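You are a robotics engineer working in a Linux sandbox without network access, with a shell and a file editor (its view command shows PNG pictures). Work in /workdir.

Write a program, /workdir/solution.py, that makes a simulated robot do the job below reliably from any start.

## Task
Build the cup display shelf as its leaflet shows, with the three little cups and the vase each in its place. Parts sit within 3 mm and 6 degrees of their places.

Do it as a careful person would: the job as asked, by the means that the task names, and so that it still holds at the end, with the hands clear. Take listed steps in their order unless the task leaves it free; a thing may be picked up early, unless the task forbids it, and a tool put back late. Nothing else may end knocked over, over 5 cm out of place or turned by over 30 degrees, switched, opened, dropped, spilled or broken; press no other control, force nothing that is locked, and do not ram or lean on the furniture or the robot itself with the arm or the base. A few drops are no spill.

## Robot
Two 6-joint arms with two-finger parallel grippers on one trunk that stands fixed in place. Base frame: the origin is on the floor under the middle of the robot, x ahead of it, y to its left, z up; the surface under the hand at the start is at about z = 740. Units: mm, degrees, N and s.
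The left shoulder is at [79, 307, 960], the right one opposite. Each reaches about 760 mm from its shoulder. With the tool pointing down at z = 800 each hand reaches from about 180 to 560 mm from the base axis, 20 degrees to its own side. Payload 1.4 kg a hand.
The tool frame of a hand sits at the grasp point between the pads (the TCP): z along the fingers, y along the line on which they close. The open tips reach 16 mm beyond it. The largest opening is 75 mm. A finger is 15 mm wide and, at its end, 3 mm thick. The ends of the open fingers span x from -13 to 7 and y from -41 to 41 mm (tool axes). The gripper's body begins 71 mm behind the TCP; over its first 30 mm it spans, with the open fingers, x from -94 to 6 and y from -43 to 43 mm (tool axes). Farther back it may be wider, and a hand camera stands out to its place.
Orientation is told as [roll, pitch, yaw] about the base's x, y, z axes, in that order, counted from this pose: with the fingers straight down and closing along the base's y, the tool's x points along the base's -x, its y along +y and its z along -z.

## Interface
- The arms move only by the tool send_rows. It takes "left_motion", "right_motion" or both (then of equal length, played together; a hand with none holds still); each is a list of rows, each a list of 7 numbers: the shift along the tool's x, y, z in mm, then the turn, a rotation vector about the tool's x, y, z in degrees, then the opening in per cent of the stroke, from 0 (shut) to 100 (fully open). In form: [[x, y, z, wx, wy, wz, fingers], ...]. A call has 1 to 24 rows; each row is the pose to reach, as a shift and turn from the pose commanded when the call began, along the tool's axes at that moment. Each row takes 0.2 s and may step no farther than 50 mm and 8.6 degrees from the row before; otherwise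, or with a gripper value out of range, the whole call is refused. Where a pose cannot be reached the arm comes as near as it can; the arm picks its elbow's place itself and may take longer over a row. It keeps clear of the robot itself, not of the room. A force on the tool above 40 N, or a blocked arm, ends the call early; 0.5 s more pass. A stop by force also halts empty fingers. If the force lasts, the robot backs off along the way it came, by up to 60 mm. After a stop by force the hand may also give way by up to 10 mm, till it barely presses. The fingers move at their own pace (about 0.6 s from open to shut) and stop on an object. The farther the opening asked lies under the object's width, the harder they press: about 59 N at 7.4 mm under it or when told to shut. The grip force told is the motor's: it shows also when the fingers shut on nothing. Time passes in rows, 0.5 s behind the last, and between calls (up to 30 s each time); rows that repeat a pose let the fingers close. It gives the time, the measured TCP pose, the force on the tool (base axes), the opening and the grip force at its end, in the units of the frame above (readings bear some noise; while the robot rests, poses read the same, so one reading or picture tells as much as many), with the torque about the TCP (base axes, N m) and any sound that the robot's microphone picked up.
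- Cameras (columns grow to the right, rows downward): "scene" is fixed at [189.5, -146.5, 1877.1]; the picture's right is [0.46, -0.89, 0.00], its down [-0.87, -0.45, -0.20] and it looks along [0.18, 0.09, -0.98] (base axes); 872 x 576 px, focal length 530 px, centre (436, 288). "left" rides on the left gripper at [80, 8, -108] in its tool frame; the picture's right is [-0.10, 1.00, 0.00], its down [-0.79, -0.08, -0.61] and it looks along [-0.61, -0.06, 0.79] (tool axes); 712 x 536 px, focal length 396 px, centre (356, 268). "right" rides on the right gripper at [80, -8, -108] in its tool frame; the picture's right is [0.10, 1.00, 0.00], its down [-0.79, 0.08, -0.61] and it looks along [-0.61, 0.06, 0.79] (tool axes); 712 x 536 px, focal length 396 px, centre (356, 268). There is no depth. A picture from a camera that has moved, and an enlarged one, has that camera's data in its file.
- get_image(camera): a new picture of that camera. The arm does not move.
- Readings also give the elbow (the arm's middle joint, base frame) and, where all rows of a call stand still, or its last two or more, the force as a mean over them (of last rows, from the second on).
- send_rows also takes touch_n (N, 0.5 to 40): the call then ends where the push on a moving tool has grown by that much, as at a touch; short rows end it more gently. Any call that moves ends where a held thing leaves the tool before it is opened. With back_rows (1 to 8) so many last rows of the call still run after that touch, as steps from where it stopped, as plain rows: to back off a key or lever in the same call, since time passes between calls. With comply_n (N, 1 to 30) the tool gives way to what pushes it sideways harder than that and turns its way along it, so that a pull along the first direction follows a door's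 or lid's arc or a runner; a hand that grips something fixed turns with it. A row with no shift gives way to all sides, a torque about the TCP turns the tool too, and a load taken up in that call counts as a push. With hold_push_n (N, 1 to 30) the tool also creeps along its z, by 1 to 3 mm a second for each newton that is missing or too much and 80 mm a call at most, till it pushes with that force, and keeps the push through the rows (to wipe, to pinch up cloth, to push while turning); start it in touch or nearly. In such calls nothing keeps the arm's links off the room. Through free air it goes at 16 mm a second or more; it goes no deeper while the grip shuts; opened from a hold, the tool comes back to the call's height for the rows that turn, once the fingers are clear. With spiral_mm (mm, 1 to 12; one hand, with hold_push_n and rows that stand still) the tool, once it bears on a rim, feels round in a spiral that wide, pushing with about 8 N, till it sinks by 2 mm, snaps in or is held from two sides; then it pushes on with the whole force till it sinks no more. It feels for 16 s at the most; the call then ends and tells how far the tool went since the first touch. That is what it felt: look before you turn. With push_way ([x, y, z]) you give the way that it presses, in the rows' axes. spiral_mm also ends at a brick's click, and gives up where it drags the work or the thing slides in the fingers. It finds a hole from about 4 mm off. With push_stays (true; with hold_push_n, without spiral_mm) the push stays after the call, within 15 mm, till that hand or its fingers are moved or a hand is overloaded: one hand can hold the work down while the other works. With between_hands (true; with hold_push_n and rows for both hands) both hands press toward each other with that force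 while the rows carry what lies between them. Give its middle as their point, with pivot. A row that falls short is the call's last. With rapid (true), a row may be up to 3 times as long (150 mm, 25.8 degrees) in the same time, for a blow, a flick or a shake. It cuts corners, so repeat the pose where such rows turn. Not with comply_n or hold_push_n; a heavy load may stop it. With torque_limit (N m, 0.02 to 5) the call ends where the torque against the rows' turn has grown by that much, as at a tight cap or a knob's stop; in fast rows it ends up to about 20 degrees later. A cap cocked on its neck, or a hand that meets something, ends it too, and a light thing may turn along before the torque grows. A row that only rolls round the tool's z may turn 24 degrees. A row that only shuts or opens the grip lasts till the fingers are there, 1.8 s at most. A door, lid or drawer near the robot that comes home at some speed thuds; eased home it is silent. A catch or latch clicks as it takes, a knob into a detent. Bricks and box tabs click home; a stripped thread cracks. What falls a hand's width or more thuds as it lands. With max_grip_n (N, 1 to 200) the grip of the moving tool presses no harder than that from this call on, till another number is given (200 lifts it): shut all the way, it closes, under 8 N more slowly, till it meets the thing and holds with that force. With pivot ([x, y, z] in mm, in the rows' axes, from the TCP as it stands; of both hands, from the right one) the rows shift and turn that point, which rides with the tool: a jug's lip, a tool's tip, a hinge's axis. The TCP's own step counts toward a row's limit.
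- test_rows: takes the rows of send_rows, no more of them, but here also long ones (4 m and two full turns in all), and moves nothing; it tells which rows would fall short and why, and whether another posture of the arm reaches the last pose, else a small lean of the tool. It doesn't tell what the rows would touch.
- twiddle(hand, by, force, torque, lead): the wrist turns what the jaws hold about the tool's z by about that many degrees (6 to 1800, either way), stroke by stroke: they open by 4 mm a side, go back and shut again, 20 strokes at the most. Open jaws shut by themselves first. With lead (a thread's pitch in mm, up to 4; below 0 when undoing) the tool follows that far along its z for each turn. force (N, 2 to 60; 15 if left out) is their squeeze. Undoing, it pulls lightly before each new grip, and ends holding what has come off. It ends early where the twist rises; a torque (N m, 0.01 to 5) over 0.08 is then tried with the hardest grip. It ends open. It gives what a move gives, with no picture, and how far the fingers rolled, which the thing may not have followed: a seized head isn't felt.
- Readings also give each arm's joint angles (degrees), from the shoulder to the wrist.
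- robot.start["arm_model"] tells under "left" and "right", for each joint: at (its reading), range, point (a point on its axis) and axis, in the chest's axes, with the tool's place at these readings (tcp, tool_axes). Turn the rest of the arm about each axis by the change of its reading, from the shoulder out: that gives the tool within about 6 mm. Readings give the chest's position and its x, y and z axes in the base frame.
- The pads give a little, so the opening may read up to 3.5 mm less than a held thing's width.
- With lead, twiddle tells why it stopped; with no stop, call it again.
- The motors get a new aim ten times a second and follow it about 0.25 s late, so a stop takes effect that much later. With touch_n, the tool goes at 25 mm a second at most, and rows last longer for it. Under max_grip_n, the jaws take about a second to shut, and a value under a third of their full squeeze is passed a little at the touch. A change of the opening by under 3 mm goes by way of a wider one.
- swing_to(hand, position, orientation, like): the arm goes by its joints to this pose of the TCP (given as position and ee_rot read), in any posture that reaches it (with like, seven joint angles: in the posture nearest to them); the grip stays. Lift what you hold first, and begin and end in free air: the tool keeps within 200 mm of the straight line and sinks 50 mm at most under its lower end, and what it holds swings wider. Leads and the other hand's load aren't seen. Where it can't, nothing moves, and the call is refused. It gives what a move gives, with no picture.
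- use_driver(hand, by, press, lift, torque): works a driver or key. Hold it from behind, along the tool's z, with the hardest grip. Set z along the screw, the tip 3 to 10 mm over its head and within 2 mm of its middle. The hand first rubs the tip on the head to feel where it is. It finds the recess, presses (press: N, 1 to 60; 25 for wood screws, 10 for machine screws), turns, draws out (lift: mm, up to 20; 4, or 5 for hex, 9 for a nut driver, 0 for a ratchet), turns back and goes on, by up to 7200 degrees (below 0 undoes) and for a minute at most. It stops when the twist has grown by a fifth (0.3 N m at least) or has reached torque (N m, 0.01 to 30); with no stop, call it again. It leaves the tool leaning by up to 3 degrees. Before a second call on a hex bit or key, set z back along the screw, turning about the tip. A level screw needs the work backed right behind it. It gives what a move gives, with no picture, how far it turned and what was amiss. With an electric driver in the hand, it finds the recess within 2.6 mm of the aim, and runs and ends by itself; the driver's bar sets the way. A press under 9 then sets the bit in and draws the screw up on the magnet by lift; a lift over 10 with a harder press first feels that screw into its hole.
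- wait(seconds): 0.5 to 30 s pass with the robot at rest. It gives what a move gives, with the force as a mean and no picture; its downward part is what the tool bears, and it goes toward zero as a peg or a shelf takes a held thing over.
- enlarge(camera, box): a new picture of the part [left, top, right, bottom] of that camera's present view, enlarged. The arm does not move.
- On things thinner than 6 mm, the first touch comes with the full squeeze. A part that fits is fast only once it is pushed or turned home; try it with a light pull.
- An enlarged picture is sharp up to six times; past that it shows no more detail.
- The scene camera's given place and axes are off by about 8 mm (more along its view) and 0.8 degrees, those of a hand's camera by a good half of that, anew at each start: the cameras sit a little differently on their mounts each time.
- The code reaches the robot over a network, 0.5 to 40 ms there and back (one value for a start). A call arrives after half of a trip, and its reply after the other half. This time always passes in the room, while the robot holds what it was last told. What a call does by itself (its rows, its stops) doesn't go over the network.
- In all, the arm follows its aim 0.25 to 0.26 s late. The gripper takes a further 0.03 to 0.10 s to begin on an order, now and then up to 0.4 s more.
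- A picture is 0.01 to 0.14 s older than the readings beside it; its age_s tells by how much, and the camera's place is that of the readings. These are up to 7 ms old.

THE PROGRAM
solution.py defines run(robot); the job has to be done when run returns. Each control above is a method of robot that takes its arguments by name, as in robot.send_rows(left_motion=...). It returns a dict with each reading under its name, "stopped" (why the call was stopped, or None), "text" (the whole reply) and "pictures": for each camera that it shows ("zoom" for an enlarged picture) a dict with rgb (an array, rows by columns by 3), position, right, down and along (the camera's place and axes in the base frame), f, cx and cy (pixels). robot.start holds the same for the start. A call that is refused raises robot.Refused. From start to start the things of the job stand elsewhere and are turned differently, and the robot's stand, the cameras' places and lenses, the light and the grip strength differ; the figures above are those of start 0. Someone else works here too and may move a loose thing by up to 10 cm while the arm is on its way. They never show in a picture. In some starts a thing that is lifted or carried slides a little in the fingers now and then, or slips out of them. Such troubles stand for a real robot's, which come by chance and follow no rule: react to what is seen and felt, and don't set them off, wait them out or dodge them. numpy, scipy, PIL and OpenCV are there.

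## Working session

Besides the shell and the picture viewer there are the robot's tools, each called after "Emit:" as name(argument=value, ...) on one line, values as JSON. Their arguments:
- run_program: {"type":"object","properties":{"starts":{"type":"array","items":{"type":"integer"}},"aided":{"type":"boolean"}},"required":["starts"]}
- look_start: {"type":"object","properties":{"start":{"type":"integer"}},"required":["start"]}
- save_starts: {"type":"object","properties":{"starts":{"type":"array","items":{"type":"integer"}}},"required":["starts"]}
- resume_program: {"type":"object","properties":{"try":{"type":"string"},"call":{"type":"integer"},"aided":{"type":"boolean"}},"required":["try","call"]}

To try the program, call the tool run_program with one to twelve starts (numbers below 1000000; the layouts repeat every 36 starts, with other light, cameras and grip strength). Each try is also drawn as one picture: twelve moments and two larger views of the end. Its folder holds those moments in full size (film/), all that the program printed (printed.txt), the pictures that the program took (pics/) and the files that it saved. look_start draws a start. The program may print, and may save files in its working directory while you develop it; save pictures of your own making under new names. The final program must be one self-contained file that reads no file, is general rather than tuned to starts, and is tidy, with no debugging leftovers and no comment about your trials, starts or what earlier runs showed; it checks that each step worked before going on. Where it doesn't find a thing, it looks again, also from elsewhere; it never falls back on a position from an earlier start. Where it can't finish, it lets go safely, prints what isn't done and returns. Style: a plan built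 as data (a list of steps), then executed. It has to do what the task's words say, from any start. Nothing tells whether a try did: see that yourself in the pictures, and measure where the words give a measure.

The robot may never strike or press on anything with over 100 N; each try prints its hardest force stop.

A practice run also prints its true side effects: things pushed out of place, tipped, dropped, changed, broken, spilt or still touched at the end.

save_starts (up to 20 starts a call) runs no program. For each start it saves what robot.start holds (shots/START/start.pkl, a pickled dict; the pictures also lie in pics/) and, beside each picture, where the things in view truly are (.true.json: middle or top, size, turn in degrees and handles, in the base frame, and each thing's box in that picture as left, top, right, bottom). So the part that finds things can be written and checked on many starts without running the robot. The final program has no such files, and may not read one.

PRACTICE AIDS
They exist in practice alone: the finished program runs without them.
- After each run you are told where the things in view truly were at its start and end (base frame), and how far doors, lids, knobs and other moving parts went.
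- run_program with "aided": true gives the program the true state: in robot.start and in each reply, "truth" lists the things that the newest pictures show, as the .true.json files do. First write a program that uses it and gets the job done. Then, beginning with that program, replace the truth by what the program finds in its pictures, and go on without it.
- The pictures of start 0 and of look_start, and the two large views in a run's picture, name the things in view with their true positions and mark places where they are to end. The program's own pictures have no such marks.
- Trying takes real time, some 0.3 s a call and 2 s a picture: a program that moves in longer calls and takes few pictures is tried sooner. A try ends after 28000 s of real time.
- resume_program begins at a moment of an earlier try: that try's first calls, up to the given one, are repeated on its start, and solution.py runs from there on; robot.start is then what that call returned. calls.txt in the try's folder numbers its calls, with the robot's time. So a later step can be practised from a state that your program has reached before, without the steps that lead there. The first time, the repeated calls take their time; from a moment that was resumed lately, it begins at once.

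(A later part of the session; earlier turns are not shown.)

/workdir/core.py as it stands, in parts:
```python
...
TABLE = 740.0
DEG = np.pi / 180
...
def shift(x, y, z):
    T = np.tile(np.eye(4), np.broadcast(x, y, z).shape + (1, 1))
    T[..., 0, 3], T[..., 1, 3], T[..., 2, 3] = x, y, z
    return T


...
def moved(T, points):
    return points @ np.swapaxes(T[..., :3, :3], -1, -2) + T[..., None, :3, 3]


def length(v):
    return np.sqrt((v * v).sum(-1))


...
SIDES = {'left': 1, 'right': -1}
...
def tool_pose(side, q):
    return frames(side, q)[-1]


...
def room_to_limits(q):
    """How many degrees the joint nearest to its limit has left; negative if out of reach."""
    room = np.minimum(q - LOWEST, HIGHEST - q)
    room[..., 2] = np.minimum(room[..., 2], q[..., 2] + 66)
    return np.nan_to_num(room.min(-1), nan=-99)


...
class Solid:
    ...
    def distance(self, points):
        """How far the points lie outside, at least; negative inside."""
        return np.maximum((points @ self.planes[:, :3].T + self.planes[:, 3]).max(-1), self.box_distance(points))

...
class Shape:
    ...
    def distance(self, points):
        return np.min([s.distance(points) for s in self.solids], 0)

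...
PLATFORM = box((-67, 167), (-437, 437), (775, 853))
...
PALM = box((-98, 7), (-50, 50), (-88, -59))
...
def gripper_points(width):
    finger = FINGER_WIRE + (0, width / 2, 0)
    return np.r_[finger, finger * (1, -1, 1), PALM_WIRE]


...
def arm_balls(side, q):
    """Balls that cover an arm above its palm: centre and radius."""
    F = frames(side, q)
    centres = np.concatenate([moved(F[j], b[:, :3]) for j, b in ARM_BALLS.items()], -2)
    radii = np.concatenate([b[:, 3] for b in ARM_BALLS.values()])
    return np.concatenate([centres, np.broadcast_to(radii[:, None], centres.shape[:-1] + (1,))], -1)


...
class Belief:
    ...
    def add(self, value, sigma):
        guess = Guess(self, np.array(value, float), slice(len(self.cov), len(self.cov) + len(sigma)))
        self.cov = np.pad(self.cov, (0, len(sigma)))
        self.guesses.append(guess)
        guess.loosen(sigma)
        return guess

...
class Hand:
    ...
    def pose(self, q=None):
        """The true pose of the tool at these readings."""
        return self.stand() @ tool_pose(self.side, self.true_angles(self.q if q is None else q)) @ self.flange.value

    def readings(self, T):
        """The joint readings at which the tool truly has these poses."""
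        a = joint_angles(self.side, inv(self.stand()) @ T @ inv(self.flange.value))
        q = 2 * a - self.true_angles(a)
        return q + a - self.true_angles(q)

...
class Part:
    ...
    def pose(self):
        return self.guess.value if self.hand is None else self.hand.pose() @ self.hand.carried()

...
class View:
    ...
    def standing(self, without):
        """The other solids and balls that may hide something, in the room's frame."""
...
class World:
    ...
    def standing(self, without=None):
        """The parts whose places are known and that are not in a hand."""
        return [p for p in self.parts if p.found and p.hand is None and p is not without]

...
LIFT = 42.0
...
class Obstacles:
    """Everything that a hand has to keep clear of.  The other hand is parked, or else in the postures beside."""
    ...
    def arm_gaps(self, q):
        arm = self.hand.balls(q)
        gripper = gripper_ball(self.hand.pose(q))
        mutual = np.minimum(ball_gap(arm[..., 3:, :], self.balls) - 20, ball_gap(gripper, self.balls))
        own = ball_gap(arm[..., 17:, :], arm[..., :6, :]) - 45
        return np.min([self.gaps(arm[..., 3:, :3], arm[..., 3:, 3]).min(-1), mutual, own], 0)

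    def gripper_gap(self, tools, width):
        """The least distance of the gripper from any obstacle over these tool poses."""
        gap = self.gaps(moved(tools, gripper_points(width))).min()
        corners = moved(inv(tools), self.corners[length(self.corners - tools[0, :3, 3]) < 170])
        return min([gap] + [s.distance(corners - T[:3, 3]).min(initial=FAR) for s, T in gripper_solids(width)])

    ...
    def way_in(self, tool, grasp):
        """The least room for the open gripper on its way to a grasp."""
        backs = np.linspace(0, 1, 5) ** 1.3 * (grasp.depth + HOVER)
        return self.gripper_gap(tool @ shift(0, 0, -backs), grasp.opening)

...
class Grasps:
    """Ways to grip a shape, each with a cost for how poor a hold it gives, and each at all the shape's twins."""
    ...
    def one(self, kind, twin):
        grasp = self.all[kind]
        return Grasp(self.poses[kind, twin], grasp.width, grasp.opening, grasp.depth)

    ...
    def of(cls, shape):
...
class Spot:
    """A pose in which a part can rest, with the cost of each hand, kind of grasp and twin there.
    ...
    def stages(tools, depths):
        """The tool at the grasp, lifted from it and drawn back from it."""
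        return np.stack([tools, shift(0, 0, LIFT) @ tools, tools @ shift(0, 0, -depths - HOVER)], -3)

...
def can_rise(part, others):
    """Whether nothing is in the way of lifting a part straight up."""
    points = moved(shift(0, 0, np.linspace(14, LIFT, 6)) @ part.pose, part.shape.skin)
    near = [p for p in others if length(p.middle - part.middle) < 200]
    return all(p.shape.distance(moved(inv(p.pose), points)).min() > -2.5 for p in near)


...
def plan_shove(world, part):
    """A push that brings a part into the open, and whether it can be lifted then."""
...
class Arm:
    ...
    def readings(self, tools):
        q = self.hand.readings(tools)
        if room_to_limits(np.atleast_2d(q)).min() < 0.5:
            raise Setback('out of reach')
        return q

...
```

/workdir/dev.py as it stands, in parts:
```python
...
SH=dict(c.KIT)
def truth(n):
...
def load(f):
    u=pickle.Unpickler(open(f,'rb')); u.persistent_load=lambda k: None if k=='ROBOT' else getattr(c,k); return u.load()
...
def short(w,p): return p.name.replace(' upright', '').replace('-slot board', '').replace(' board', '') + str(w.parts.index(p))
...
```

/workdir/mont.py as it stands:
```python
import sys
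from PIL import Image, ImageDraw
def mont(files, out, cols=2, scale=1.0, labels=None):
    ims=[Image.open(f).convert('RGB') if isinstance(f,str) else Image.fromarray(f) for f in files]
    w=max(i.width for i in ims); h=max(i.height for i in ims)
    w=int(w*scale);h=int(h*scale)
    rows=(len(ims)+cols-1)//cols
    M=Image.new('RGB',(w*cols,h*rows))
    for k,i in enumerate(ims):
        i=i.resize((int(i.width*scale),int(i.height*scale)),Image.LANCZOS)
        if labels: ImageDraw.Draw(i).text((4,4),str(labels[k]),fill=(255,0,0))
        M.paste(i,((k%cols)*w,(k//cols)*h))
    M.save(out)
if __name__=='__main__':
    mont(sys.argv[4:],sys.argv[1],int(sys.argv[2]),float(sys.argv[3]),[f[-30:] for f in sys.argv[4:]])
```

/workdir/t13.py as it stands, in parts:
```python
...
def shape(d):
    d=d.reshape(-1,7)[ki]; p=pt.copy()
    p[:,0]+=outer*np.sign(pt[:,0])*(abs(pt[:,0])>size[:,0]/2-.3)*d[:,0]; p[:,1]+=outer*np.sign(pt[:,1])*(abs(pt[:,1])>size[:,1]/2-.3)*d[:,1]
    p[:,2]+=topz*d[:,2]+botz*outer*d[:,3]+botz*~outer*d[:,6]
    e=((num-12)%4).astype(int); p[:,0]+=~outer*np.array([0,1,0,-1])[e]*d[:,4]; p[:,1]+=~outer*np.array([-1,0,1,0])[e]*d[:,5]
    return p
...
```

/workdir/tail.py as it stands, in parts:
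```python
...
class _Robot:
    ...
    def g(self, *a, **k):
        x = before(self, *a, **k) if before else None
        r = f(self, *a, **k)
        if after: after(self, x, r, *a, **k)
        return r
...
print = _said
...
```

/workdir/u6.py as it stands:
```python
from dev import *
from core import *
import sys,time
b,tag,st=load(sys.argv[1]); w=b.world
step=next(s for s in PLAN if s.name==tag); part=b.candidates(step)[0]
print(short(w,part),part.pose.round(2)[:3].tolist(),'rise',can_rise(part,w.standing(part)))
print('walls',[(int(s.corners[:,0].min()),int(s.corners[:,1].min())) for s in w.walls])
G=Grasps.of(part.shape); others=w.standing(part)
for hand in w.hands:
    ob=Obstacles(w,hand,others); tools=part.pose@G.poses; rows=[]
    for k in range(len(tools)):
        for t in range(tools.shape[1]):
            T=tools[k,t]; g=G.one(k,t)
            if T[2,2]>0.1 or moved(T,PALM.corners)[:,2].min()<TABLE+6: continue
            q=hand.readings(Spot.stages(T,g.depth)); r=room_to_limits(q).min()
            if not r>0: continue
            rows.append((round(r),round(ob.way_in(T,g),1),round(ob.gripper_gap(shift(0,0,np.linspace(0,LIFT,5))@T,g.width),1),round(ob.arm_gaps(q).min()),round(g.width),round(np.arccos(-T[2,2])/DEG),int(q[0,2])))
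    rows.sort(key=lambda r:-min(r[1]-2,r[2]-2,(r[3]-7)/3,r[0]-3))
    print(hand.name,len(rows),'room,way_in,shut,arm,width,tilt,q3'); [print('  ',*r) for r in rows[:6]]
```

```bash
cd /workdir && cat tail.py; grep -n "meet the robot" runs/015_start0/log.txt runs/023_start74/log.txt | cut -c1-300; head -5 runs/027_start34/moves.txt | cut -c1-300; tail -5 runs/027_start34/calls.txt | cut -c1-300
```

```text
# ======== development only
import pickle, time, os, sys, json, io, traceback
_LOG = open('log.txt', 'w', buffering=1); _T0 = time.time(); _S = dict(calls=0, looks=0, time=0.0)
np.set_printoptions(precision=2, suppress=True, linewidth=200)
_SHAPES = dict(PLINTH=PLINTH, HOLDER=HOLDER, SHORT=SHORT, TALL=TALL, CREST=CREST, FOUR_SLOT=FOUR_SLOT, THREE_SLOT=THREE_SLOT, TOP_BOARD=TOP_BOARD, CUP=CUP, VASE=VASE)
_CLASSES = {k: v for k, v in globals().items() if isinstance(v, type) and v.__module__ == __name__}
def log(*a): print('[%4.0f c%d t%.0f]' % (time.time() - _T0, _S['calls'], _S['time']), *a, file=_LOG)
class _P(pickle.Pickler):
    def persistent_id(self, o):
        if isinstance(o, Shape): return next(k for k, v in _SHAPES.items() if v is o)
        if isinstance(o, type) and _CLASSES.get(o.__name__) is o: return o.__name__
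        if isinstance(o, _Robot): return 'ROBOT'
def _dump(o, f):
    with open(f, 'wb') as h: _P(h).dump(o)
def _load(f, robot):
    u = pickle.Unpickler(open(f, 'rb')); u.persistent_load = lambda k: robot if k == 'ROBOT' else globals()[k]; return u.load()
class _Robot:
    def __init__(s, r): s.r = r; s.start = r.start; s.Refused = r.Refused
    def __getattr__(s, n):
        def f(**k):
            _S['calls'] += 1
            try: rep = getattr(s.r, n)(**k)
            except s.Refused as e: log('REFUSED', n, e); raise
            _S['time'] = rep.get('time', _S['time']); _S['last'] = rep
            if n == 'get_image': _S['pic'] = rep['pictures'][k['camera']]
            else:
                more = [l for l in rep['text'].split('\n') if not l.startswith(('left_', 'right_', 'chest', 'time')) and 'joints allow a turn' not in l and l.strip()]
                if rep.get('stopped') or n != 'send_rows' or any(l not in _S.setdefault('seen', set()) or 'ound' in l for l in more): log('REPLY', n, rep.get('stopped'), '|'.join(more)[:400]); _S.setdefault('seen', set()).update(more)
            return rep
        return f
def _overlay(view):
    img = view.picture.rgb.copy(); C = view.camera()[0]
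    for p in view.world.parts:
        if not p.found or p.last_fit is None: continue
        s = view.sight([p]); T = inv(C) @ p.pose; pts, w, _ = s.samples(T)
        if not len(pts): continue
        uv, n, _ = s.project(T, pts, w); o, st = view.picture.nearest_edge(uv, n, 2.)
        col = (0, 255, 0) if p.last_fit.good else (255, 0, 0)
        for u, a, b in zip(uv, o, st): cv2.circle(img, (int(u[0] * 16), int(u[1] * 16)), 10, col if abs(a) < 1.2 and b > .3 else (255, 0, 255), -1, cv2.LINE_AA, 4)
    return img
def _wrap(cls, name, before=None, after=None):
    f = getattr(cls, name)
    def g(self, *a, **k):
        x = before(self, *a, **k) if before else None
        r = f(self, *a, **k)
        if after: after(self, x, r, *a, **k)
        return r
    setattr(cls, name, g)
def _short(p): return p.name.replace(' upright', '').replace('-slot board', '').replace(' board', '') + str(_S['b'].world.parts.index(p))
def _look0(b, hand=None):
    _S['looks'] += 1; _dump((b.world, hand), 'looks/%03d.pkl' % _S['looks'])
    return {p: (p.found, p.pose) for p in b.world.parts}
def _look1(b, was, view, hand=None):
    n = _S['looks']; d = dict(_S['pic']); cv2.imwrite('looks/%03d.png' % n, d.pop('rgb')[..., ::-1]); pickle.dump(d, open('looks/%03d.cam' % n, 'wb'))
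    cv2.imwrite('looks/%03d.jpg' % n, _overlay(view)[..., ::-1]); out = []
    for p in b.world.parts:
        f = p.last_fit; d = length(was[p][1][:3, 3] - p.pose[:3, 3])
        if was[p][0] != p.found: out.append(('+' if p.found else 'LOST:') + _short(p) + str(p.pose[:3, 3].round().astype(int)))
        elif f is not None and (p.hand or not f.good or d > 3 or p is _S.get('part')): out.append('%s%s(%.2f n%d d%.1f)' % ('' if f.good else '!', _short(p), f.match, f.count, d))
    log('look', n, hand.name if hand else 'scene', '%d good' % sum(bool(p.last_fit and p.last_fit.good) for p in b.world.parts), *out)
_wrap(Builder, 'look', _look0, _look1)
def _moved(tag):
    def after(arm, q0, r, goal, *a, **k):
        q0, c0 = q0; a = ['x%d' % (_S['calls'] - c0)]
        h = arm.hand; T = goal if goal.ndim == 2 else h.pose(goal); q = h.readings(T); e = between(T, h.pose())
        log('  ', tag, h.name[0], *a, *k, 'way %.0f' % length(h.pose(q0)[:3, 3] - T[:3, 3]), 'err', (h.pose() - T)[:3, 3].round(1), '%.1fdeg' % length(e[3:]), 'dq', h.q - q, 'F', _S['last'].get(h.name + '_wrist_force'), 'w%.1f' % h.width)
        print(json.dumps([tag, h.name, list(a), list(k), *[x.round(3).tolist() for x in (q0, q, h.q, arm.aim)], h.part.name if h.part else None]), file=_MOV)
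    return after
_MOV = open('moves.txt', 'w', buffering=1)
for _n in ('travel', 'slide', 'ease'): _wrap(Arm, _n, lambda arm, *a, **k: (arm.hand.q.copy(), _S['calls']), _moved(_n))
_wrap(Arm, 'jaws', None, lambda arm, x, r, o, **k: log('   jaws', o, 'w%.1f' % arm.hand.width, 'N', _S['last'][arm.hand.name + '_gripper_force']))
def _tr0(b, part, leg, step=None, final=False):
    h, g, s = leg.hand, leg.grasp, leg.spot; _S['part'] = part; tl = lambda T: np.degrees(np.arccos(-T[2, 2])); A, B = part.pose @ g.pose, s.pose @ leg.twin @ g.pose
    log('TRANSFER', _short(part), h.name, 'w%.0f depth %.0f tilt %.0f>%.0f' % (g.width, g.depth, tl(A), tl(B)), part.pose[:3, 3].round(), '->', s.pose[:3, 3].round(), 'GOAL' if final else 'station', 'q', h.readings(A).round(), h.readings(B).round())
_wrap(Builder, 'transfer', _tr0)
_print = print
def _said(*a, **k):
    _print(*a, **k)
    if not k: log('SAID', *a)
print = _said
def _snap(b, tag):
    _dump((b, tag, {k: _S[k] for k in ('calls', 'time')}), 'snap_%d.pkl' % _S['calls']); log('=====', tag, 'snapshot at call', _S['calls'])
_wrap(Builder, 'attempt', lambda b, step: _snap(b, step.name))
_wrap(Builder, 'review', lambda b: _snap(b, 'review'))
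_wrap(Builder, 'think_ahead', lambda b: _snap(b, 'think'))
def vagueness(self, part, support):
    """How uncertain the level place of a part's feet over a support is."""
    T, rows = relative(support.estimate(), part.estimate())
    spreads = [self.belief.spread(T[:2, :3] @ adjoint(shift(*-foot))[:3] @ rows) for foot in part.shape.feet]
    return np.sqrt(np.linalg.eigvalsh(spreads).max())

World.vagueness = vagueness
def _w0(b, hand, tool, used): return b.world.vagueness(hand.part, b.world.plinth)
_wrap(Builder, 'watch', _w0, lambda b, x, r, hand, tool, used: log('WATCH %.2f' % x, 'far %.0f' % length(b.world.other(hand).camera()[0][:3, 3] - hand.part.middle)))
_wrap(Builder, 'inspect', None, lambda b, x, r, hand, support=None: hand.part and b.world.plinth.found and log('   vague %.2f' % b.world.vagueness(hand.part, b.world.plinth)))
def _init1(b, x, r, robot): _S['b'] = b
_wrap(Builder, '__init__', None, _init1)
_R = np.random.default_rng(int(os.getcwd().split('start')[-1]) + 1000 * int(os.getcwd().split('/')[-1][:3]) if 'start' in os.getcwd() else 0); _CFG = json.load(open('/workdir/dev.json'))
def _take1(w, x, r, hand, part, grasp):
    _S['fuse'] = None
    if part not in _S.setdefault('dropped', set()) and _R.random() < _CFG.get('drop', 0):
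        _S['fuse'] = _R.choice(4, p=[.2, .3, .38, .12]) if part.shape.profile is None else _R.choice(3, p=[.45, .4, .15])
_wrap(World, 'take', None, _take1)
_follow = Arm.follow
def _follow1(arm, paths, free=True):
    part = arm.hand.part
    if part and _S.get('fuse') is not None:
        _S['fuse'] -= 1
        if _S['fuse'] < 0:
            _S['fuse'] = None; _S['dropped'].add(part); path = np.concatenate([paths[0]] + [p[1:] for p in paths[1:]])
            _follow(arm, [path[:_R.integers(2, len(path) + 1)]], False); log('DROP', _short(part), part.middle.round())
            arm.jaws(min(arm.hand.grasp.width + 8, 75)); arm.jaws(0, max_grip_n=200); arm.jaws(0); log('NOT DROPPED')
    _follow(arm, paths, free)
Arm.follow = _follow1
_wrap(Builder, 'shove', lambda b, part, hand, first, last: log('SHOVE', _short(part), hand.name, first[:3, 3].round(), last[:3, 3].round()))
_wrap(Builder, 'make_way', lambda b, part, goal: log('MAKEWAY', _short(part), part.pose.round(2)[:3].tolist()))
_run = run
def run(robot):
    os.makedirs('looks', exist_ok=True); robot = _Robot(robot); cfg = json.load(open('/workdir/dev.json'))
    try:
        if cfg.get('resume'):
            b, tag, st = _load(cfg['resume'] if isinstance(cfg['resume'], str) else cfg['resume'][os.getcwd().split('start')[-1]], robot); _S.update(st); _S['b'] = b; b.__dict__.setdefault('creep', {})
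            if cfg.get('displace', {}).get(os.getcwd().split('start')[-1]):
                dx, dy, yaw = cfg['displace'][os.getcwd().split('start')[-1]]; at = b.world.plinth.pose[:3, 3].copy()
                for p in b.world.family(b.world.plinth): p.guess.value = shift(*at) @ shift(dx, dy, 0) @ turn(Z, yaw) @ shift(*-at) @ p.guess.value
                b.world.lose(b.world.plinth, fallen=False)
            if tag == 'think': b.think_ahead()
            if cfg.get('until'): del PLAN[[s.name for s in PLAN].index(cfg['until']) + 1:]
            b.build(); b.put_aside(); b.clear_hands()
        elif cfg.get('survey'):
            b = Builder(robot); b.survey(); _snap(b, 'think')
            print('missing', [p.name for p in b.world.parts if not p.found])
        elif cfg.get('until'):
            del PLAN[[s.name for s in PLAN].index(cfg['until']) + 1:]; _run(robot)
        else: _run(robot)
    except Exception:
        log(traceback.format_exc()); print('CRASH')
    finally:
        b = _S['b']; _snap(b, 'end')
        for p in b.world.parts: log('end', _short(p), p.found, p.middle.round(1), (inv(b.world.plinth.pose) @ p.pose)[:3, 3].round(1) if p in b.placed.values() else '')
runs/015_start0/log.txt:308:[1187 c370 t910] REPLY send_rows None left hand out of reach, approached as far as the arm can: row 10 (row 10: the arm would meet the robot's body; short by 6.0 mm and 0.0 degrees)
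runs/023_start74/log.txt:572:[2359 c607 t1262] REPLY send_rows None right hand out of reach, approached as far as the arm can: row 17 (row 17: the arm would meet the robot's body; short by 7.0 mm and 0.0 degrees)
runs/023_start74/log.txt:577:[2361 c609 t1264] REPLY send_rows None right hand out of reach, approached as far as the arm can: row 3 (row 3: the arm would meet the robot's body; short by 4.0 mm and 0.0 degrees)
["travel", "left", ["x2"], [], [-42.626, 14.063, -5.732, -8.289, 0.379, 41.963], [60.0, -10.0, 10.0, -15.0, -0.0, 0.0], [60.008, -9.974, 10.165, -15.175, 0.041, -0.155], [60.0, -10.15, 9.75, -14.92, 0.0, 0.0], null]
["travel", "right", ["x2"], [], [9.532, 4.588, 14.437, -19.047, 0.703, -9.366], [-60.0, -10.0, 10.0, -15.0, 0.0, -0.0], [-60.093, -10.118, 9.826, -14.884, 0.103, -0.004], [-60.0, -10.15, 9.75, -14.92, 0.0, 0.0], null]
["travel", "left", ["x2"], [], [60.049, -9.986, 10.108, -15.163, 0.052, -0.128], [17.65, -15.505, 20.398, -8.402, 11.146, -38.553], [17.694, -15.977, 20.311, -8.106, 11.279, -38.379], [17.649, -15.658, 20.131, -8.304, 11.142, -38.538], null]
["travel", "left", ["x1"], [], [17.694, -15.977, 20.311, -8.106, 11.279, -38.379], [0.93, 18.027, -2.164, -21.604, 6.276, 6.913], [0.896, 18.561, -2.695, -21.473, 6.197, 6.702], [0.925, 17.922, -2.422, -21.536, 6.259, 6.911], null]
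["travel", "left", ["x1"], [], [0.896, 18.561, -2.695, -21.473, 6.197, 6.702], [-25.784, 16.729, -4.238, -28.853, -1.339, 62.54], [-25.765, 16.822, -4.435, -28.905, -1.506, 62.324], [-25.786, 16.573, -4.446, -28.798, -1.349, 62.559], null]
327 739.1 s get_image
328 740.2 s send_rows
329 740.9 s swing_to
330 746.3 s send_rows
331 751.2 s send_rows
```

```bash
cd /workdir && cat > v1.py <<'EOF'
from dev import *
from core import *
import sys
def parts(side,q,w):
    T=tool_pose(side,q); B=arm_balls(side,q)
    d=PLATFORM.distance(B[3:,:3])-B[3:,3]
    P=moved(T,gripper_points(w)); g=PLATFORM.distance(P)
    k=g.argmin()
    return 'ball %d %.1f'%(d.argmin()+3,d.min()), 'grip %.1f'%g.min(), gripper_points(w)[k].round(), P[k].round()
for n in (285,289,293,297,301,305,309,313,317,321,325,331):
    b,tag,st=load(f'runs/027_start34/snap_{n}.pkl'); h=b.world.hands[0]
    true=PLATFORM.distance(moved(h.pose(),gripper_points(75))).min()
    print(n,h.q.round(1),*parts(h.side,h.q,75),'true %.1f'%true, (h.pose()-tool_pose(1,h.q))[:3,3].round(1))
rows=[]
for f in sorted(glob.glob('runs/02[2-7]_*/moves.txt')):
    for l in open(f):
        m=json.loads(l); side=SIDES[m[1]]; q=np.array(m[7])
        T=tool_pose(side,q)
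        if T[0,3]>330: continue
        B=arm_balls(side,q); d=(PLATFORM.distance(B[3:,:3])-B[3:,3]); g=PLATFORM.distance(moved(T,gripper_points(66)))
        rows.append((g.min(),d.min(),d.argmin()+3,f.split('/')[1],m[0],gripper_points(66)[g.argmin()].round(),moved(T,gripper_points(66))[g.argmin()].round()))
rows.sort(key=lambda r:r[0])
seen=set()
for r in rows:
    if r[3] in seen: continue
    seen.add(r[3]); print('%.1f %.1f'%r[:2],*r[2:])
    if len(seen)>12: break
print()
rows.sort(key=lambda r:r[1]); seen=set()
for r in rows:
    if r[3] in seen: continue
    seen.add(r[3]); print('%.1f %.1f'%r[:2],*r[2:])
    if len(seen)>8: break
EOF
OMP_NUM_THREADS=1 python v1.py; sed -n 565,582p runs/023_start74/log.txt | cut -c1-230
```

```text
285 [-65.3  36.    5.4 -50.6  -2.8 -15.5] ball 28 52.6 grip 1.9 [  4. -59. -42.] [169. -56. 854.] true 8.8 [ 8.8  1.2 -1.9]
289 [-65.3  36.    5.9 -50.9  -2.8 -15.5] ball 28 50.9 grip 0.9 [  4. -59. -42.] [168. -54. 852.] true 6.9 [ 8.2  0.8 -2. ]
293 [-65.3  36.    5.6 -50.7  -2.8 -15.5] ball 28 52.0 grip 1.5 [  4. -59. -42.] [169. -55. 853.] true 7.9 [ 8.4  0.8 -2.1]
297 [-65.3  36.    5.8 -50.9  -2.8 -15.5] ball 28 51.4 grip 1.5 [  4. -59. -42.] [169. -55. 852.] true 7.0 [ 7.6  0.5 -2.1]
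301 [-65.2  36.    5.8 -50.8  -2.8 -15.5] ball 28 51.4 grip 1.8 [  4. -59. -42.] [169. -54. 852.] true 7.2 [ 7.6  0.7 -2. ]
305 [-65.2  36.    5.8 -51.   -2.8 -15.5] ball 28 51.4 grip 1.9 [  4. -59. -42.] [169. -55. 852.] true 7.3 [ 7.5  0.6 -2. ]
309 [-65.2  36.    5.8 -50.8  -2.5 -15.5] ball 28 51.9 grip 2.6 [  4. -59. -42.] [170. -54. 852.] true 8.0 [ 7.6  0.5 -2. ]
313 [-65.1  36.    5.8 -50.7  -2.6 -15.5] ball 28 52.0 grip 2.4 [  4. -59. -42.] [169. -53. 852.] true 7.6 [ 7.4  0.6 -1.8]
317 [-65.1  37.4   5.9 -52.8  -2.7 -15.5] ball 28 44.6 grip 1.8 [  5. -61. -52.] [169. -55. 851.] true 9.3 [ 8.1  1.1 -1.9]
321 [-65.1  35.7   6.2 -51.5  -2.8 -15.5] ball 28 51.4 grip 2.9 [  4. -59. -42.] [170. -55. 852.] true 8.8 [ 8.1  0.9 -2.2]
325 [-65.1  36.1   5.6 -50.8  -2.7 -15.5] ball 28 51.9 grip 2.9 [  4. -59. -42.] [170. -55. 852.] true 9.4 [ 8.7  1.1 -1.7]
331 [ 59.8 -10.3  10.2 -15.3   0.1   0. ] ball 3 154.8 grip 182.2 [  2. -38.  16.] [ 213.  490. 1021.] true 185.7 [ 7.4  0.7 -0.1]
-10.0 -0.7 29 023_start74 travel [-98.  50. -88.] [153.  99. 843.]
-2.0 41.4 17 022_start37 slide [  4. -50. -34.] [ 165. -290.  849.]
-1.3 36.2 29 027_start34 slide [-98. -56. -70.] [166.  95. 845.]
8.4 31.1 28 026_start25 slide [  7.  56. -57.] [ 175. -205.  829.]
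13.5 29.8 28 027_start28 slide [  7.  56. -70.] [181. 308. 854.]
18.6 46.8 28 027_start33 slide [  7.  56. -70.] [186. 223. 852.]
20.9 49.9 29 027_start29 travel [-98. -56. -70.] [188.  24. 823.]
21.6 58.9 29 027_start27 slide [-98. -56. -57.] [189.  45. 855.]
23.6 55.6 17 023_start75 ease [-98. -56. -57.] [191. -52. 846.]
23.9 40.8 29 023_start85 travel [-98.  50. -88.] [ 191. -124.  857.]
25.6 7.2 29 022_start41 travel [-98. -50. -88.] [193. -87. 822.]
28.1 67.7 17 023_start81 slide [-98.  56. -57.] [ 195. -148.  843.]
32.2 50.5 29 023_start88 travel [-98. -50. -88.] [ 198. -119.  862.]

-10.0 -0.7 29 023_start74 travel [-98.  50. -88.] [153.  99. 843.]
25.6 7.2 29 022_start41 travel [-98. -50. -88.] [193. -87. 822.]
40.5 13.7 28 023_start83 ease [  7. -56. -70.] [208.  40. 844.]
-1.2 20.3 17 027_start34 ease [-98. -56. -70.] [166. 125. 793.]
67.4 22.4 28 022_start37 slide [ 4. 38.  5.] [ 234. -118.  767.]
9.0 24.9 28 026_start25 slide [  7.  56. -57.] [ 176. -205.  816.]
41.7 26.6 28 023_start81 slide [  7.  56. -70.] [209. 222. 837.]
13.5 29.8 28 027_start28 slide [  7.  56. -70.] [181. 308. 854.]
130.9 35.4 28 026_start19 slide [  7.  50. -88.] [291. -20. 896.]
[2327 c598 t1233]    vague 0.25
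[2330 c599 t1234]    slide l x1 free way 5 err [-0.7  0.6  0.4] 0.2deg dq [ 0.02 -0.22  0.28 -0.08 -0.1  -0.2 ] F [-1.5, 0.7, -0.1] w11.2
[2332 c600 t1236]    jaws 32 w32.2 N 0.1
[2336 c601 t1240]    slide l x1 free way 80 err [ 1.  -0.4  1.6] 0.3deg dq [ 0.02 -0.11 -0.23  0.16  0.14  0.12] F [3.3, -2.2, -0.3] w32.2
[2338 c602 t1240] look 175 left 10 good short8(0.85 n180 d0.7)
[2338 c602 t1240] TRANSFER short8 right w12 depth 40 tilt 40>50 [362.  50. 768.] -> [ 491. -168.  896.] GOAL q [ 69.  56.  -6. -47. -37.  76.] [ 25.   2.  30. -81. -26. -27.]
[2345 c604 t1248]    travel l x2 way 528 err [0.3 0.6 2.5] 0.5deg dq [ 0.08 -0.11 -0.43  0.11 -0.18 -0.24] F [-0.4, 0.1, -1.2] w32.2
[2359 c607 t1262] REPLY send_rows None right hand out of reach, approached as far as the arm can: row 17 (row 17: the arm would meet the robot's body; short by 7.0 mm and 0.0 degrees)
[2359 c608 t1262] REPLY swing_to None 
[2359 c608 t1262] SAID top upright: the arm falls short
[2359 c608 t1262] ===== top upright snapshot at call 608
[2360 c608 t1262] TRANSFER short8 right w12 depth 40 tilt 40>50 [362.  50. 768.] -> [ 491. -168.  896.] GOAL q [ 69.  56.  -6. -47. -37.  76.] [ 25.   2.  30. -81. -26. -27.]
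[2361 c609 t1264] REPLY send_rows None right hand out of reach, approached as far as the arm can: row 3 (row 3: the arm would meet the robot's body; short by 4.0 mm and 0.0 degrees)
[2361 c610 t1264] REPLY swing_to None 
[2361 c610 t1264] SAID top upright: the arm falls short
[2361 c610 t1264] ===== top upright snapshot at call 610
[2361 c610 t1264] TRANSFER short8 right w12 depth 40 tilt 40>50 [362.  50. 768.] -> [ 491. -168.  896.] GOAL q [ 69.  56.  -6. -47. -37.  76.] [ 25.   2.  30. -81. -26. -27.]
[2363 c611 t1266]    travel r x1 way 3 err [0.  0.5 0.6] 0.4deg dq [ 0.02 -0.2   0.17 -0.31 -0.04 -0.04] F [-0.5, -2.4, 0.7] w31.6
```

```bash
cd /workdir && sed -n 305,330p src/e_*.py; ls shots; ls runs/027_start31; grep -n "MAKEWAY\|SHOVE\|=====" runs/027_start31/log.txt | cut -c1-200 | tail -30
```

```text
        self.reply = reply
        for hand in self.hands:
            hand.read(reply)
            if hand.part and hand.width < 0.4 * hand.grasp.width:
                self.lose(hand.part)

    def fix_frame(self):
        """Ties the frame to the arms' bases, since no picture can tell a shift of everything at once."""
        left, right = [hand.base.rows() for hand in self.hands]
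        self.belief.fix(np.array([left[X], right[X], left[Y] + right[Y]]))

    def other(self, hand):
        return self.hands[hand is self.hands[0]]

    def standing(self, without=None):
        """The parts whose places are known and that are not in a hand."""
        return [p for p in self.parts if p.found and p.hand is None and p is not without]

    def family(self, part):
        """A part and everything that stands on it."""
        return [part] + [p for child in self.parts if child.support is part for p in self.family(child)]

    def base_of(self, part):
        return self.base_of(part.support) if part.support else part

    def rest_on(self, part, support, pose, sigma):
0
1
10
11
12
13
14
15
16
17
2
3
4
5
6
7
8
9
calls.txt
film
film.png
log.txt
looks
moves.txt
pics
printed.txt
snap_124.pkl
snap_156.pkl
snap_198.pkl
snap_228.pkl
snap_257.pkl
snap_296.pkl
snap_332.pkl
snap_361.pkl
snap_398.pkl
snap_435.pkl
snap_443.pkl
snap_449.pkl
snap_455.pkl
snap_46.pkl
snap_461.pkl
snap_469.pkl
snap_471.pkl
snap_473.pkl
snap_475.pkl
snap_485.pkl
snap_491.pkl
snap_494.pkl
snap_501.pkl
snap_70.pkl
snap_95.pkl
solution.py
272:[1027 c257 t631] ===== tall left upright snapshot at call 257
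311:[1136 c296 t707] ===== second middle upright snapshot at call 296
342:[1253 c332 t790] ===== three-slot board snapshot at call 332
377:[1343 c361 t850] ===== top upright snapshot at call 361
412:[1451 c398 t926] ===== top board snapshot at call 398
447:[1545 c435 t999] ===== white cup snapshot at call 435
453:[1593 c443 t1036] MAKEWAY cup16 [[-0.12, -0.99, -0.0, 185.49], [0.99, -0.12, 0.0, -37.08], [-0.0, -0.0, 1.0, 740.04]]
455:[1613 c443 t1036] ===== white cup snapshot at call 443
460:[1696 c449 t1080] MAKEWAY cup16 [[-0.12, -0.99, -0.0, 185.49], [0.99, -0.12, 0.0, -37.1], [-0.0, -0.0, 1.0, 740.03]]
462:[1720 c449 t1080] ===== white cup snapshot at call 449
467:[1831 c455 t1127] MAKEWAY cup16 [[-0.12, -0.99, -0.0, 185.49], [0.99, -0.12, 0.0, -37.11], [-0.0, -0.0, 1.0, 740.02]]
469:[1852 c455 t1127] ===== white cup snapshot at call 455
474:[1934 c461 t1170] MAKEWAY cup16 [[-0.12, -0.99, -0.0, 185.5], [0.99, -0.12, 0.0, -37.12], [-0.0, -0.0, 1.0, 740.02]]
476:[1952 c461 t1170] ===== white cup snapshot at call 461
482:[2046 c469 t1229] MAKEWAY cup16 [[-0.12, -0.99, -0.0, 185.46], [0.99, -0.12, 0.0, -37.11], [-0.0, -0.0, 1.0, 740.0]]
484:[2063 c469 t1229] ===== white cup snapshot at call 469
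487:[2117 c471 t1261] MAKEWAY cup16 [[-0.12, -0.99, -0.0, 185.45], [0.99, -0.12, -0.0, -37.11], [0.0, -0.0, 1.0, 740.01]]
489:[2132 c471 t1261] ===== white cup snapshot at call 471
492:[2180 c473 t1293] MAKEWAY cup16 [[-0.12, -0.99, -0.0, 185.43], [0.99, -0.12, -0.0, -37.12], [0.0, -0.0, 1.0, 740.01]]
494:[2196 c473 t1293] ===== white cup snapshot at call 473
497:[2231 c475 t1325] MAKEWAY cup16 [[-0.12, -0.99, -0.0, 185.43], [0.99, -0.12, -0.0, -37.12], [0.0, -0.0, 1.0, 740.02]]
499:[2246 c475 t1325] ===== white cup snapshot at call 475
507:[2320 c485 t1389] MAKEWAY cup16 [[-0.12, -0.99, -0.0, 185.44], [0.99, -0.12, -0.0, -37.12], [0.0, -0.0, 1.0, 740.02]]
509:[2335 c485 t1389] ===== white cup snapshot at call 485
514:[2385 c491 t1432] MAKEWAY cup16 [[-0.12, -0.99, -0.0, 185.44], [0.99, -0.12, -0.0, -37.13], [0.0, -0.0, 1.0, 740.01]]
516:[2397 c491 t1432] ===== white cup snapshot at call 491
519:[2441 c494 t1468] MAKEWAY cup16 [[-0.12, -0.99, -0.0, 185.44], [0.99, -0.12, -0.0, -37.12], [0.0, -0.0, 1.0, 740.01]]
521:[2453 c494 t1468] ===== white cup snapshot at call 494
526:[2500 c499 t1508] MAKEWAY cup16 [[-0.12, -0.99, -0.0, 185.42], [0.99, -0.12, -0.0, -37.11], [0.0, -0.0, 1.0, 740.02]]
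530:[2531 c501 t1531] ===== end snapshot at call 501
```

Emit:
save_starts(starts=[18,19,20,21,22,23,24,25,26,27,28,29,30,31,32,33,34,35])

```text
shots/18: start.pkl, pics/000_scene.true.json, pics/000_right.true.json, pics/000_left.true.json
shots/19: start.pkl, pics/000_scene.true.json, pics/000_right.true.json, pics/000_left.true.json
shots/20: start.pkl, pics/000_scene.true.json, pics/000_right.true.json, pics/000_left.true.json
shots/21: start.pkl, pics/000_scene.true.json, pics/000_right.true.json, pics/000_left.true.json
shots/22: start.pkl, pics/000_scene.true.json, pics/000_right.true.json, pics/000_left.true.json
shots/23: start.pkl, pics/000_scene.true.json, pics/000_right.true.json, pics/000_left.true.json
shots/24: start.pkl, pics/000_scene.true.json, pics/000_right.true.json, pics/000_left.true.json
shots/25: start.pkl, pics/000_scene.true.json, pics/000_right.true.json, pics/000_left.true.json
shots/26: start.pkl, pics/000_scene.true.json, pics/000_right.true.json, pics/000_left.true.json
shots/27: start.pkl, pics/000_scene.true.json, pics/000_right.true.json, pics/000_left.true.json
shots/28: start.pkl, pics/000_scene.true.json, pics/000_right.true.json, pics/000_left.true.json
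shots/29: start.pkl, pics/000_scene.true.json, pics/000_right.true.json, pics/000_left.true.json
shots/30: start.pkl, pics/000_scene.true.json, pics/000_right.true.json, pics/000_left.true.json
shots/31: start.pkl, pics/000_scene.true.json, pics/000_right.true.json, pics/000_left.true.json
shots/32: start.pkl, pics/000_scene.true.json, pics/000_right.true.json, pics/000_left.true.json
shots/33: start.pkl, pics/000_scene.true.json, pics/000_right.true.json, pics/000_left.true.json
shots/34: start.pkl, pics/000_scene.true.json, pics/000_right.true.json, pics/000_left.true.json
shots/35: start.pkl, pics/000_scene.true.json, pics/000_right.true.json, pics/000_left.true.json
```

```bash
cd /workdir && cat > v2.py <<'EOF'
from dev import *
from core import *
import os
for d in sorted(glob.glob('runs/02[367]_start*')):
    n=int(d.split('start')[1]); s=min(glob.glob(d+'/snap_*.pkl'),key=lambda f:int(f.split('_')[-1][:-4]))
    try: b,tag,st=load(s)
    except Exception as e: print(d,e); continue
    w=b.world; T=truth(n%36); e=[]
    for p in w.standing():
        c=[t for s,t in T if s==p.name]
        if c and not p.support:
            t=min(c,key=lambda t:length((t-p.pose)[:2,3])); e.append((p.pose-t)[:3,3])
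    e=np.array(e); e=e[length(e)<30]
    near=sorted((round(moved(t,SH[s].corners)[:,0].min()),s,round(t[1,3])) for s,t in T)[:2]
    print(n,np.median(e,0).round(1),near)
EOF
OMP_NUM_THREADS=1 python v2.py; OMP_NUM_THREADS=1 python u6.py runs/027_start31/snap_435.pkl
```

```text
74 [18.2 14.8 -0. ] [(335, 'cup', -253), (352, 'top board', -543)]
75 [-2.  13.1  0. ] [(248, 'cup', -109), (258, 'top board', -277)]
78 [ 0.4 -7.2 -0. ] [(232, 'top board', -238), (265, 'holder', 277)]
81 [1.6 3.6 0. ] [(244, 'cup', -218), (257, 'crest', 229)]
82 [-1.5  2.6  0. ] [(232, 'top board', -336), (241, 'crest', 264)]
83 [-2.2  4.9  0. ] [(233, 'crest', 90), (244, 'top board', -271)]
84 [-3.8  5.4 -0. ] [(313, 'plinth', -84), (323, 'top board', -357)]
85 [-11.2  -8.2   0. ] [(307, 'crest', 59), (309, 'holder', 317)]
86 [-1.9  4.5 -0. ] [(242, 'top board', -315), (265, 'crest', -25)]
87 [ 2.3 -0.5  0. ] [(229, 'holder', 425), (232, 'top board', 25)]
88 [-5.8  9.9  0. ] [(319, 'cup', -172), (331, 'top board', -272)]
89 [3.2 0.8 0. ] [(278, 'crest', 100), (304, 'cup', -166)]
18 [13.3 -9.1  0. ] [(270, 'cup', 93), (288, 'holder', 444)]
19 [-4.9 -1.  -0. ] [(278, 'plinth', -91), (282, 'top board', -514)]
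20 [-7.3 13.3  0. ] [(318, 'top board', -334), (334, 'cup', -26)]
21 [5.5 2.9 0. ] [(301, 'cup', -59), (304, 'cup', 77)]
22 [-1.1 13.7  0. ] [(255, 'crest', 218), (272, 'top board', -238)]
23 [-0.1  2.   0. ] [(287, 'cup', 189), (323, 'top board', -358)]
24 [3.2 9.1 0. ] [(273, 'cup', 42), (295, 'crest', 579)]
25 [ 5.4 -0.1  0. ] [(161, 'top board', -271), (217, 'holder', 286)]
26 [ 0.7 -9.7 -0. ] [(420, 'cup', 106), (426, 'holder', 317)]
27 [-19.5  -9.5   0. ] [(263, 'crest', 41), (281, 'top board', -384)]
28 [-2.6 -0.5 -0. ] [(188, 'top board', -314), (192, 'holder', 307)]
29 [ 5.6 -6.4  0. ] [(212, 'top board', 106), (251, 'crest', 327)]
30 [ -6.1 -10.6   0. ] [(281, 'crest', 149), (317, 'cup', 46)]
31 [ 1.5 -5.2  0. ] [(243, 'holder', 343), (259, 'plinth', 21)]
32 [-9.9  5.7  0. ] [(270, 'cup', -114), (303, 'crest', -41)]
33 [-6.4 -3.6 -0. ] [(242, 'top board', -305), (249, 'crest', 260)]
34 [11.7 -2.7  0. ] [(184, 'four-slot board', -45), (206, 'top board', -273)]
35 [-4.2 -3.2  0. ] [(248, 'crest', -133), (263, 'four-slot board', 134)]
cup16 [[-0.12, -0.99, -0.0, 185.51], [0.99, -0.12, 0.0, -37.06], [-0.0, -0.0, 1.0, 740.03]] rise True
walls [(580, -725), (550, -645), (530, -625), (550, -545), (540, -35), (550, 45), (560, 55), (570, 75), (580, 105), (530, 525)]
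left 354 room,way_in,shut,arm,width,tilt,q3
   37 -5.0 -4.3 -6 45 0 12
   37 -5.0 -4.3 -8 45 0 13
   38 -4.3 -3.7 -16 45 0 16
   38 -5.6 -5.7 -13 45 0 15
   28 -11.4 -11.1 -27 45 10 5
   24 -12.1 -5.3 -21 45 10 0
right 351 room,way_in,shut,arm,width,tilt,q3
   43 -5.6 -5.7 -17 45 0 31
   44 -5.0 -4.3 -18 45 0 33
   44 -4.3 -3.7 -20 45 0 31
   44 -5.0 -4.3 -21 45 0 33
   37 -10.8 -10.8 -32 45 40 31
   38 -11.0 -10.9 -34 45 37 32
```

View /workdir/runs/027_start31/film.png

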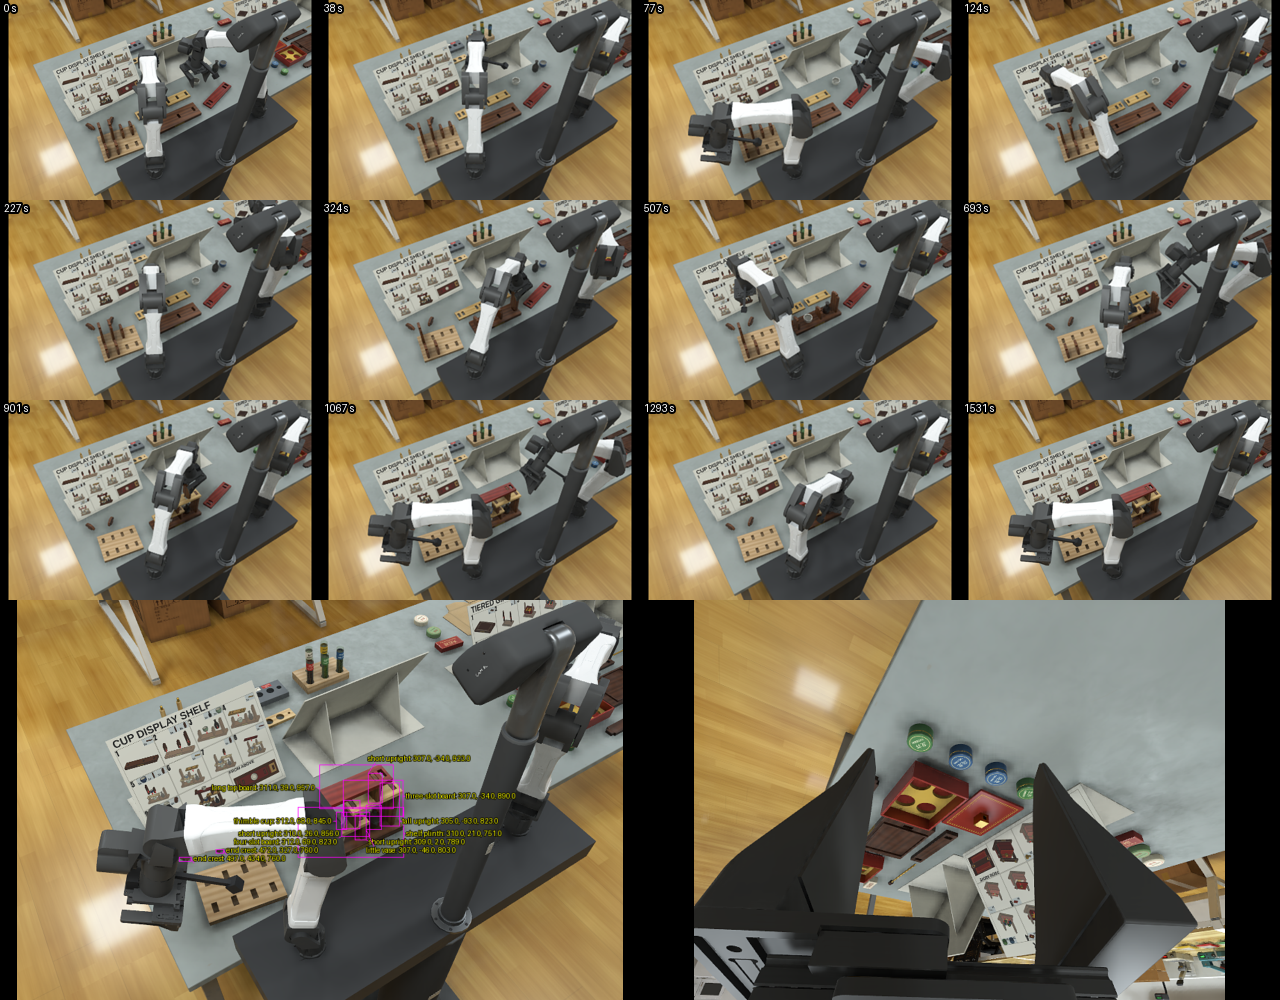

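```bash
cd /workdir && grep -n "cup16" runs/027_start31/log.txt | cut -c1-260 | head -12; cat > v3.py <<'EOF'
from dev import *
from core import *
import sys
b,tag,st=load(sys.argv[1]); w=b.world
part=w.parts[int(sys.argv[2])]
print(short(w,part),part.pose.round(2)[:3].tolist(),'rise',can_rise(part,w.standing(part)))
G=Grasps.of(part.shape); others=w.standing(part)
for hand in w.hands:
    ob=Obstacles(w,hand,others); tools=part.pose@G.poses; rows=[]
    for k in range(len(tools)):
        for t in range(tools.shape[1]):
            T=tools[k,t]; g=G.one(k,t)
            if T[2,2]>0.1 or moved(T,PALM.corners)[:,2].min()<TABLE+6: continue
            q=hand.readings(Spot.stages(T,g.depth)); r=room_to_limits(q).min()
            if not r>0: continue
            rows.append((round(r),round(ob.way_in(T,g),1),round(ob.gripper_gap(shift(0,0,np.linspace(0,LIFT,5))@T,g.width),1),round(ob.arm_gaps(q).min()),round(g.width),round(np.arccos(-T[2,2])/DEG),int(q[0,2]),T[:3,2].round(2),T[:3,0].round(2)))
    rows.sort(key=lambda r:-min(r[1]-2,r[2]-2,(r[3]-7)/3,r[0]-3))
    print(hand.name,len(rows),'room,way_in,shut,arm,width,tilt,q3'); [print('  ',*r) for r in rows[:8]]
print(plan_shove(w,part))
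EOF
OMP_NUM_THREADS=1 python v3.py runs/027_start31/snap_46.pkl 16; OMP_NUM_THREADS=1 python u6.py $(ls -t runs/027_start35/snap_*.pkl | sed -n 2p); grep -n "MAKEWAY\|SHOVE\|=====\|TRANSFER" runs/027_start35/log.txt | cut -c1-200 | tail -42 | head -24
```

```text
29:[ 180 c37 t108] look 13 left 9 good +cup16[362 491 752]
31:[ 200 c39 t115] look 14 left 6 good LOST:cup16[362 491 752]
35:[ 230 c43 t130] look 16 left 9 good +cup16[234 393 761]
37:[ 248 c46 t138] look 17 left 8 good cup16(0.69 n91 d129.1)
100:[ 567 c98 t285] look 32 left 7 good tall7(0.93 n193 d0.1) !cup16(0.29 n24 d0.0)
109:[ 585 c106 t300] look 34 left 6 good tall7(0.92 n251 d0.5) !cup16(0.22 n60 d0.0)
315:[1153 c301 t724] look 95 left 5 good short8(0.87 n154 d0.1) LOST:cup16[332 476 778]
327:[1203 c317 t761] look 98 left 7 good short8(0.93 n217 d5.8) +cup16[186 -37 740]
453:[1593 c443 t1036] MAKEWAY cup16 [[-0.12, -0.99, -0.0, 185.49], [0.99, -0.12, 0.0, -37.08], [-0.0, -0.0, 1.0, 740.04]]
460:[1696 c449 t1080] MAKEWAY cup16 [[-0.12, -0.99, -0.0, 185.49], [0.99, -0.12, 0.0, -37.1], [-0.0, -0.0, 1.0, 740.03]]
467:[1831 c455 t1127] MAKEWAY cup16 [[-0.12, -0.99, -0.0, 185.49], [0.99, -0.12, 0.0, -37.11], [-0.0, -0.0, 1.0, 740.02]]
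474:[1934 c461 t1170] MAKEWAY cup16 [[-0.12, -0.99, -0.0, 185.5], [0.99, -0.12, 0.0, -37.12], [-0.0, -0.0, 1.0, 740.02]]
cup16 [[-0.26, 0.95, -0.18, 331.18], [0.02, -0.18, -0.98, 475.87], [-0.97, -0.26, 0.02, 778.02]] rise True
left 211 room,way_in,shut,arm,width,tilt,q3
   41 13.6 15.1 41 45 17 44 [ 0.28  0.1  -0.96] [-0.13 -0.98 -0.14]
   25 16.2 16.2 40 45 11 16 [-0.04 -0.19 -0.98] [-0.18 -0.96  0.2 ]
   14 16.9 16.9 44 45 21 7 [-0.07 -0.36 -0.93] [-0.17 -0.92  0.36]
   37 12.8 14.4 60 45 19 25 [ 0.21 -0.24 -0.95] [-0.22 -0.96  0.19]
   25 12.7 14.5 60 45 26 15 [ 0.17 -0.4  -0.9 ] [-0.26 -0.9   0.35]
   24 18.6 18.5 39 45 11 14 [-0.04 -0.19 -0.98] [-0.18 -0.96  0.2 ]
   48 12.5 14.9 57 45 15 35 [ 0.25 -0.07 -0.97] [-0.18 -0.98  0.02]
   13 19.3 19.4 44 45 21 5 [-0.07 -0.36 -0.93] [-0.17 -0.92  0.36]
right 0 room,way_in,shut,arm,width,tilt,q3
((<core.Hand object at 0x7fe38c47d6a0>, array([[ -0.3 ,  -0.95,   0.07, 288.6 ],
       [ -0.95,   0.3 ,   0.05, 442.74],
       [ -0.07,  -0.06,  -1.  , 781.66],
       [  0.  ,   0.  ,   0.  ,   1.  ]]), array([[ -0.3 ,  -0.95,   0.07, 348.74],
       [ -0.95,   0.3 ,   0.05, 464.63],
       [ -0.07,  -0.06,  -1.  , 781.66],
       [  0.  ,   0.  ,   0.  ,   1.  ]])), True)
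395:[1491 c381 t789] ===== tall left upright snapshot at call 381
396:[1491 c381 t789] TRANSFER tall7 left w56 depth 40 tilt 20>20 [521. 309. 756.] -> [422.  54. 829.] GOAL q [ 15.  46.  -9. -41. -20.  92.] [-21.  30.   1. -38. -20. 104.]
426:[1586 c413 t857] ===== second middle upright snapshot at call 413
427:[1587 c413 t857] TRANSFER short9 left w12 depth 40 tilt 20>20 [443. 288. 756.] -> [409. -30. 829.] GOAL q [ -2.  25.  25. -72.   6.  18.] [-45.  40. -18. -42.  11.  36.]
461:[1686 c443 t920] ===== three-slot board snapshot at call 443
462:[1692 c443 t920] TRANSFER three3 right w69 depth 20 tilt 25>25 [ 545. -214.  740.] -> [400. -89. 884.] GOAL q [  7.  47.   2. -74.  -8. -14.] [ 31.  14.  17. -52. -17. -37.]
520:[2018 c510 t1036] ===== top upright snapshot at call 510
521:[2018 c510 t1036] TRANSFER short10 left w12 depth 50 tilt 30>30 [534. 261. 756.] -> [400. -90. 896.] GOAL q [ -7.  38.  11. -80.  10.  21.] [-53.  42. -31. -37.  20.  42.]
555:[2177 c544 t1103] ===== top board snapshot at call 544
556:[2177 c544 t1103] TRANSFER top4 right w56 depth 20 tilt 20>20 [ 492. -543.  740.] -> [411. -18. 951.] GOAL q [-25.  52. -10. -57. -17. -46.] [ 36.  31. -24. -22.  13.  44.]
598:[2334 c594 t1194] ===== white cup snapshot at call 594
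599:[2334 c594 t1194] TRANSFER cup14 right w45 depth 30 tilt 30>30 [ 416. -363.  740.] -> [411. -18. 963.] GOAL q [-29.  44.  17. -54.  27. -75.] [  24.   26.  -10.  -27.   27. -110.]
630:[2420 c621 t1256] ===== left crest snapshot at call 621
631:[2428 c621 t1256] TRANSFER crest12 left w12 depth 30 tilt 20>20 [289. -38. 751.] -> [425.  77. 963.] GOAL q [-55.  35.  17. -72. -12. -31.] [-32.  25. -18. -29.   7.  24.]
665:[2539 c653 t1328] ===== right crest snapshot at call 653
669:[2564 c657 t1348] MAKEWAY crest13 [[0.33, 0.94, 0.01, 553.02], [-0.94, 0.33, -0.0, 179.73], [-0.01, -0.01, 1.0, 751.08]]
671:[2569 c657 t1348] ===== right crest snapshot at call 657
674:[2587 c659 t1362] MAKEWAY crest13 [[0.33, 0.94, 0.01, 553.01], [-0.94, 0.33, -0.0, 179.73], [-0.01, -0.01, 1.0, 751.09]]
676:[2592 c659 t1362] ===== right crest snapshot at call 659
679:[2610 c661 t1376] MAKEWAY crest13 [[0.33, 0.94, 0.01, 553.02], [-0.94, 0.33, -0.0, 179.73], [-0.01, -0.01, 1.0, 751.08]]
681:[2616 c661 t1376] ===== right crest snapshot at call 661
684:[2633 c663 t1389] MAKEWAY crest13 [[0.33, 0.94, 0.01, 553.02], [-0.94, 0.33, -0.0, 179.72], [-0.01, -0.0, 1.0, 751.08]]
686:[2638 c663 t1389] ===== right crest snapshot at call 663
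689:[2653 c665 t1402] MAKEWAY crest13 [[0.33, 0.94, 0.01, 553.02], [-0.94, 0.33, -0.0, 179.72], [-0.01, -0.0, 1.0, 751.08]]Traceback (most recent call last):
  File "/workdir/u6.py", line 5, in <module>
    step=next(s for s in PLAN if s.name==tag); part=b.candidates(step)[0]
StopIteration
```

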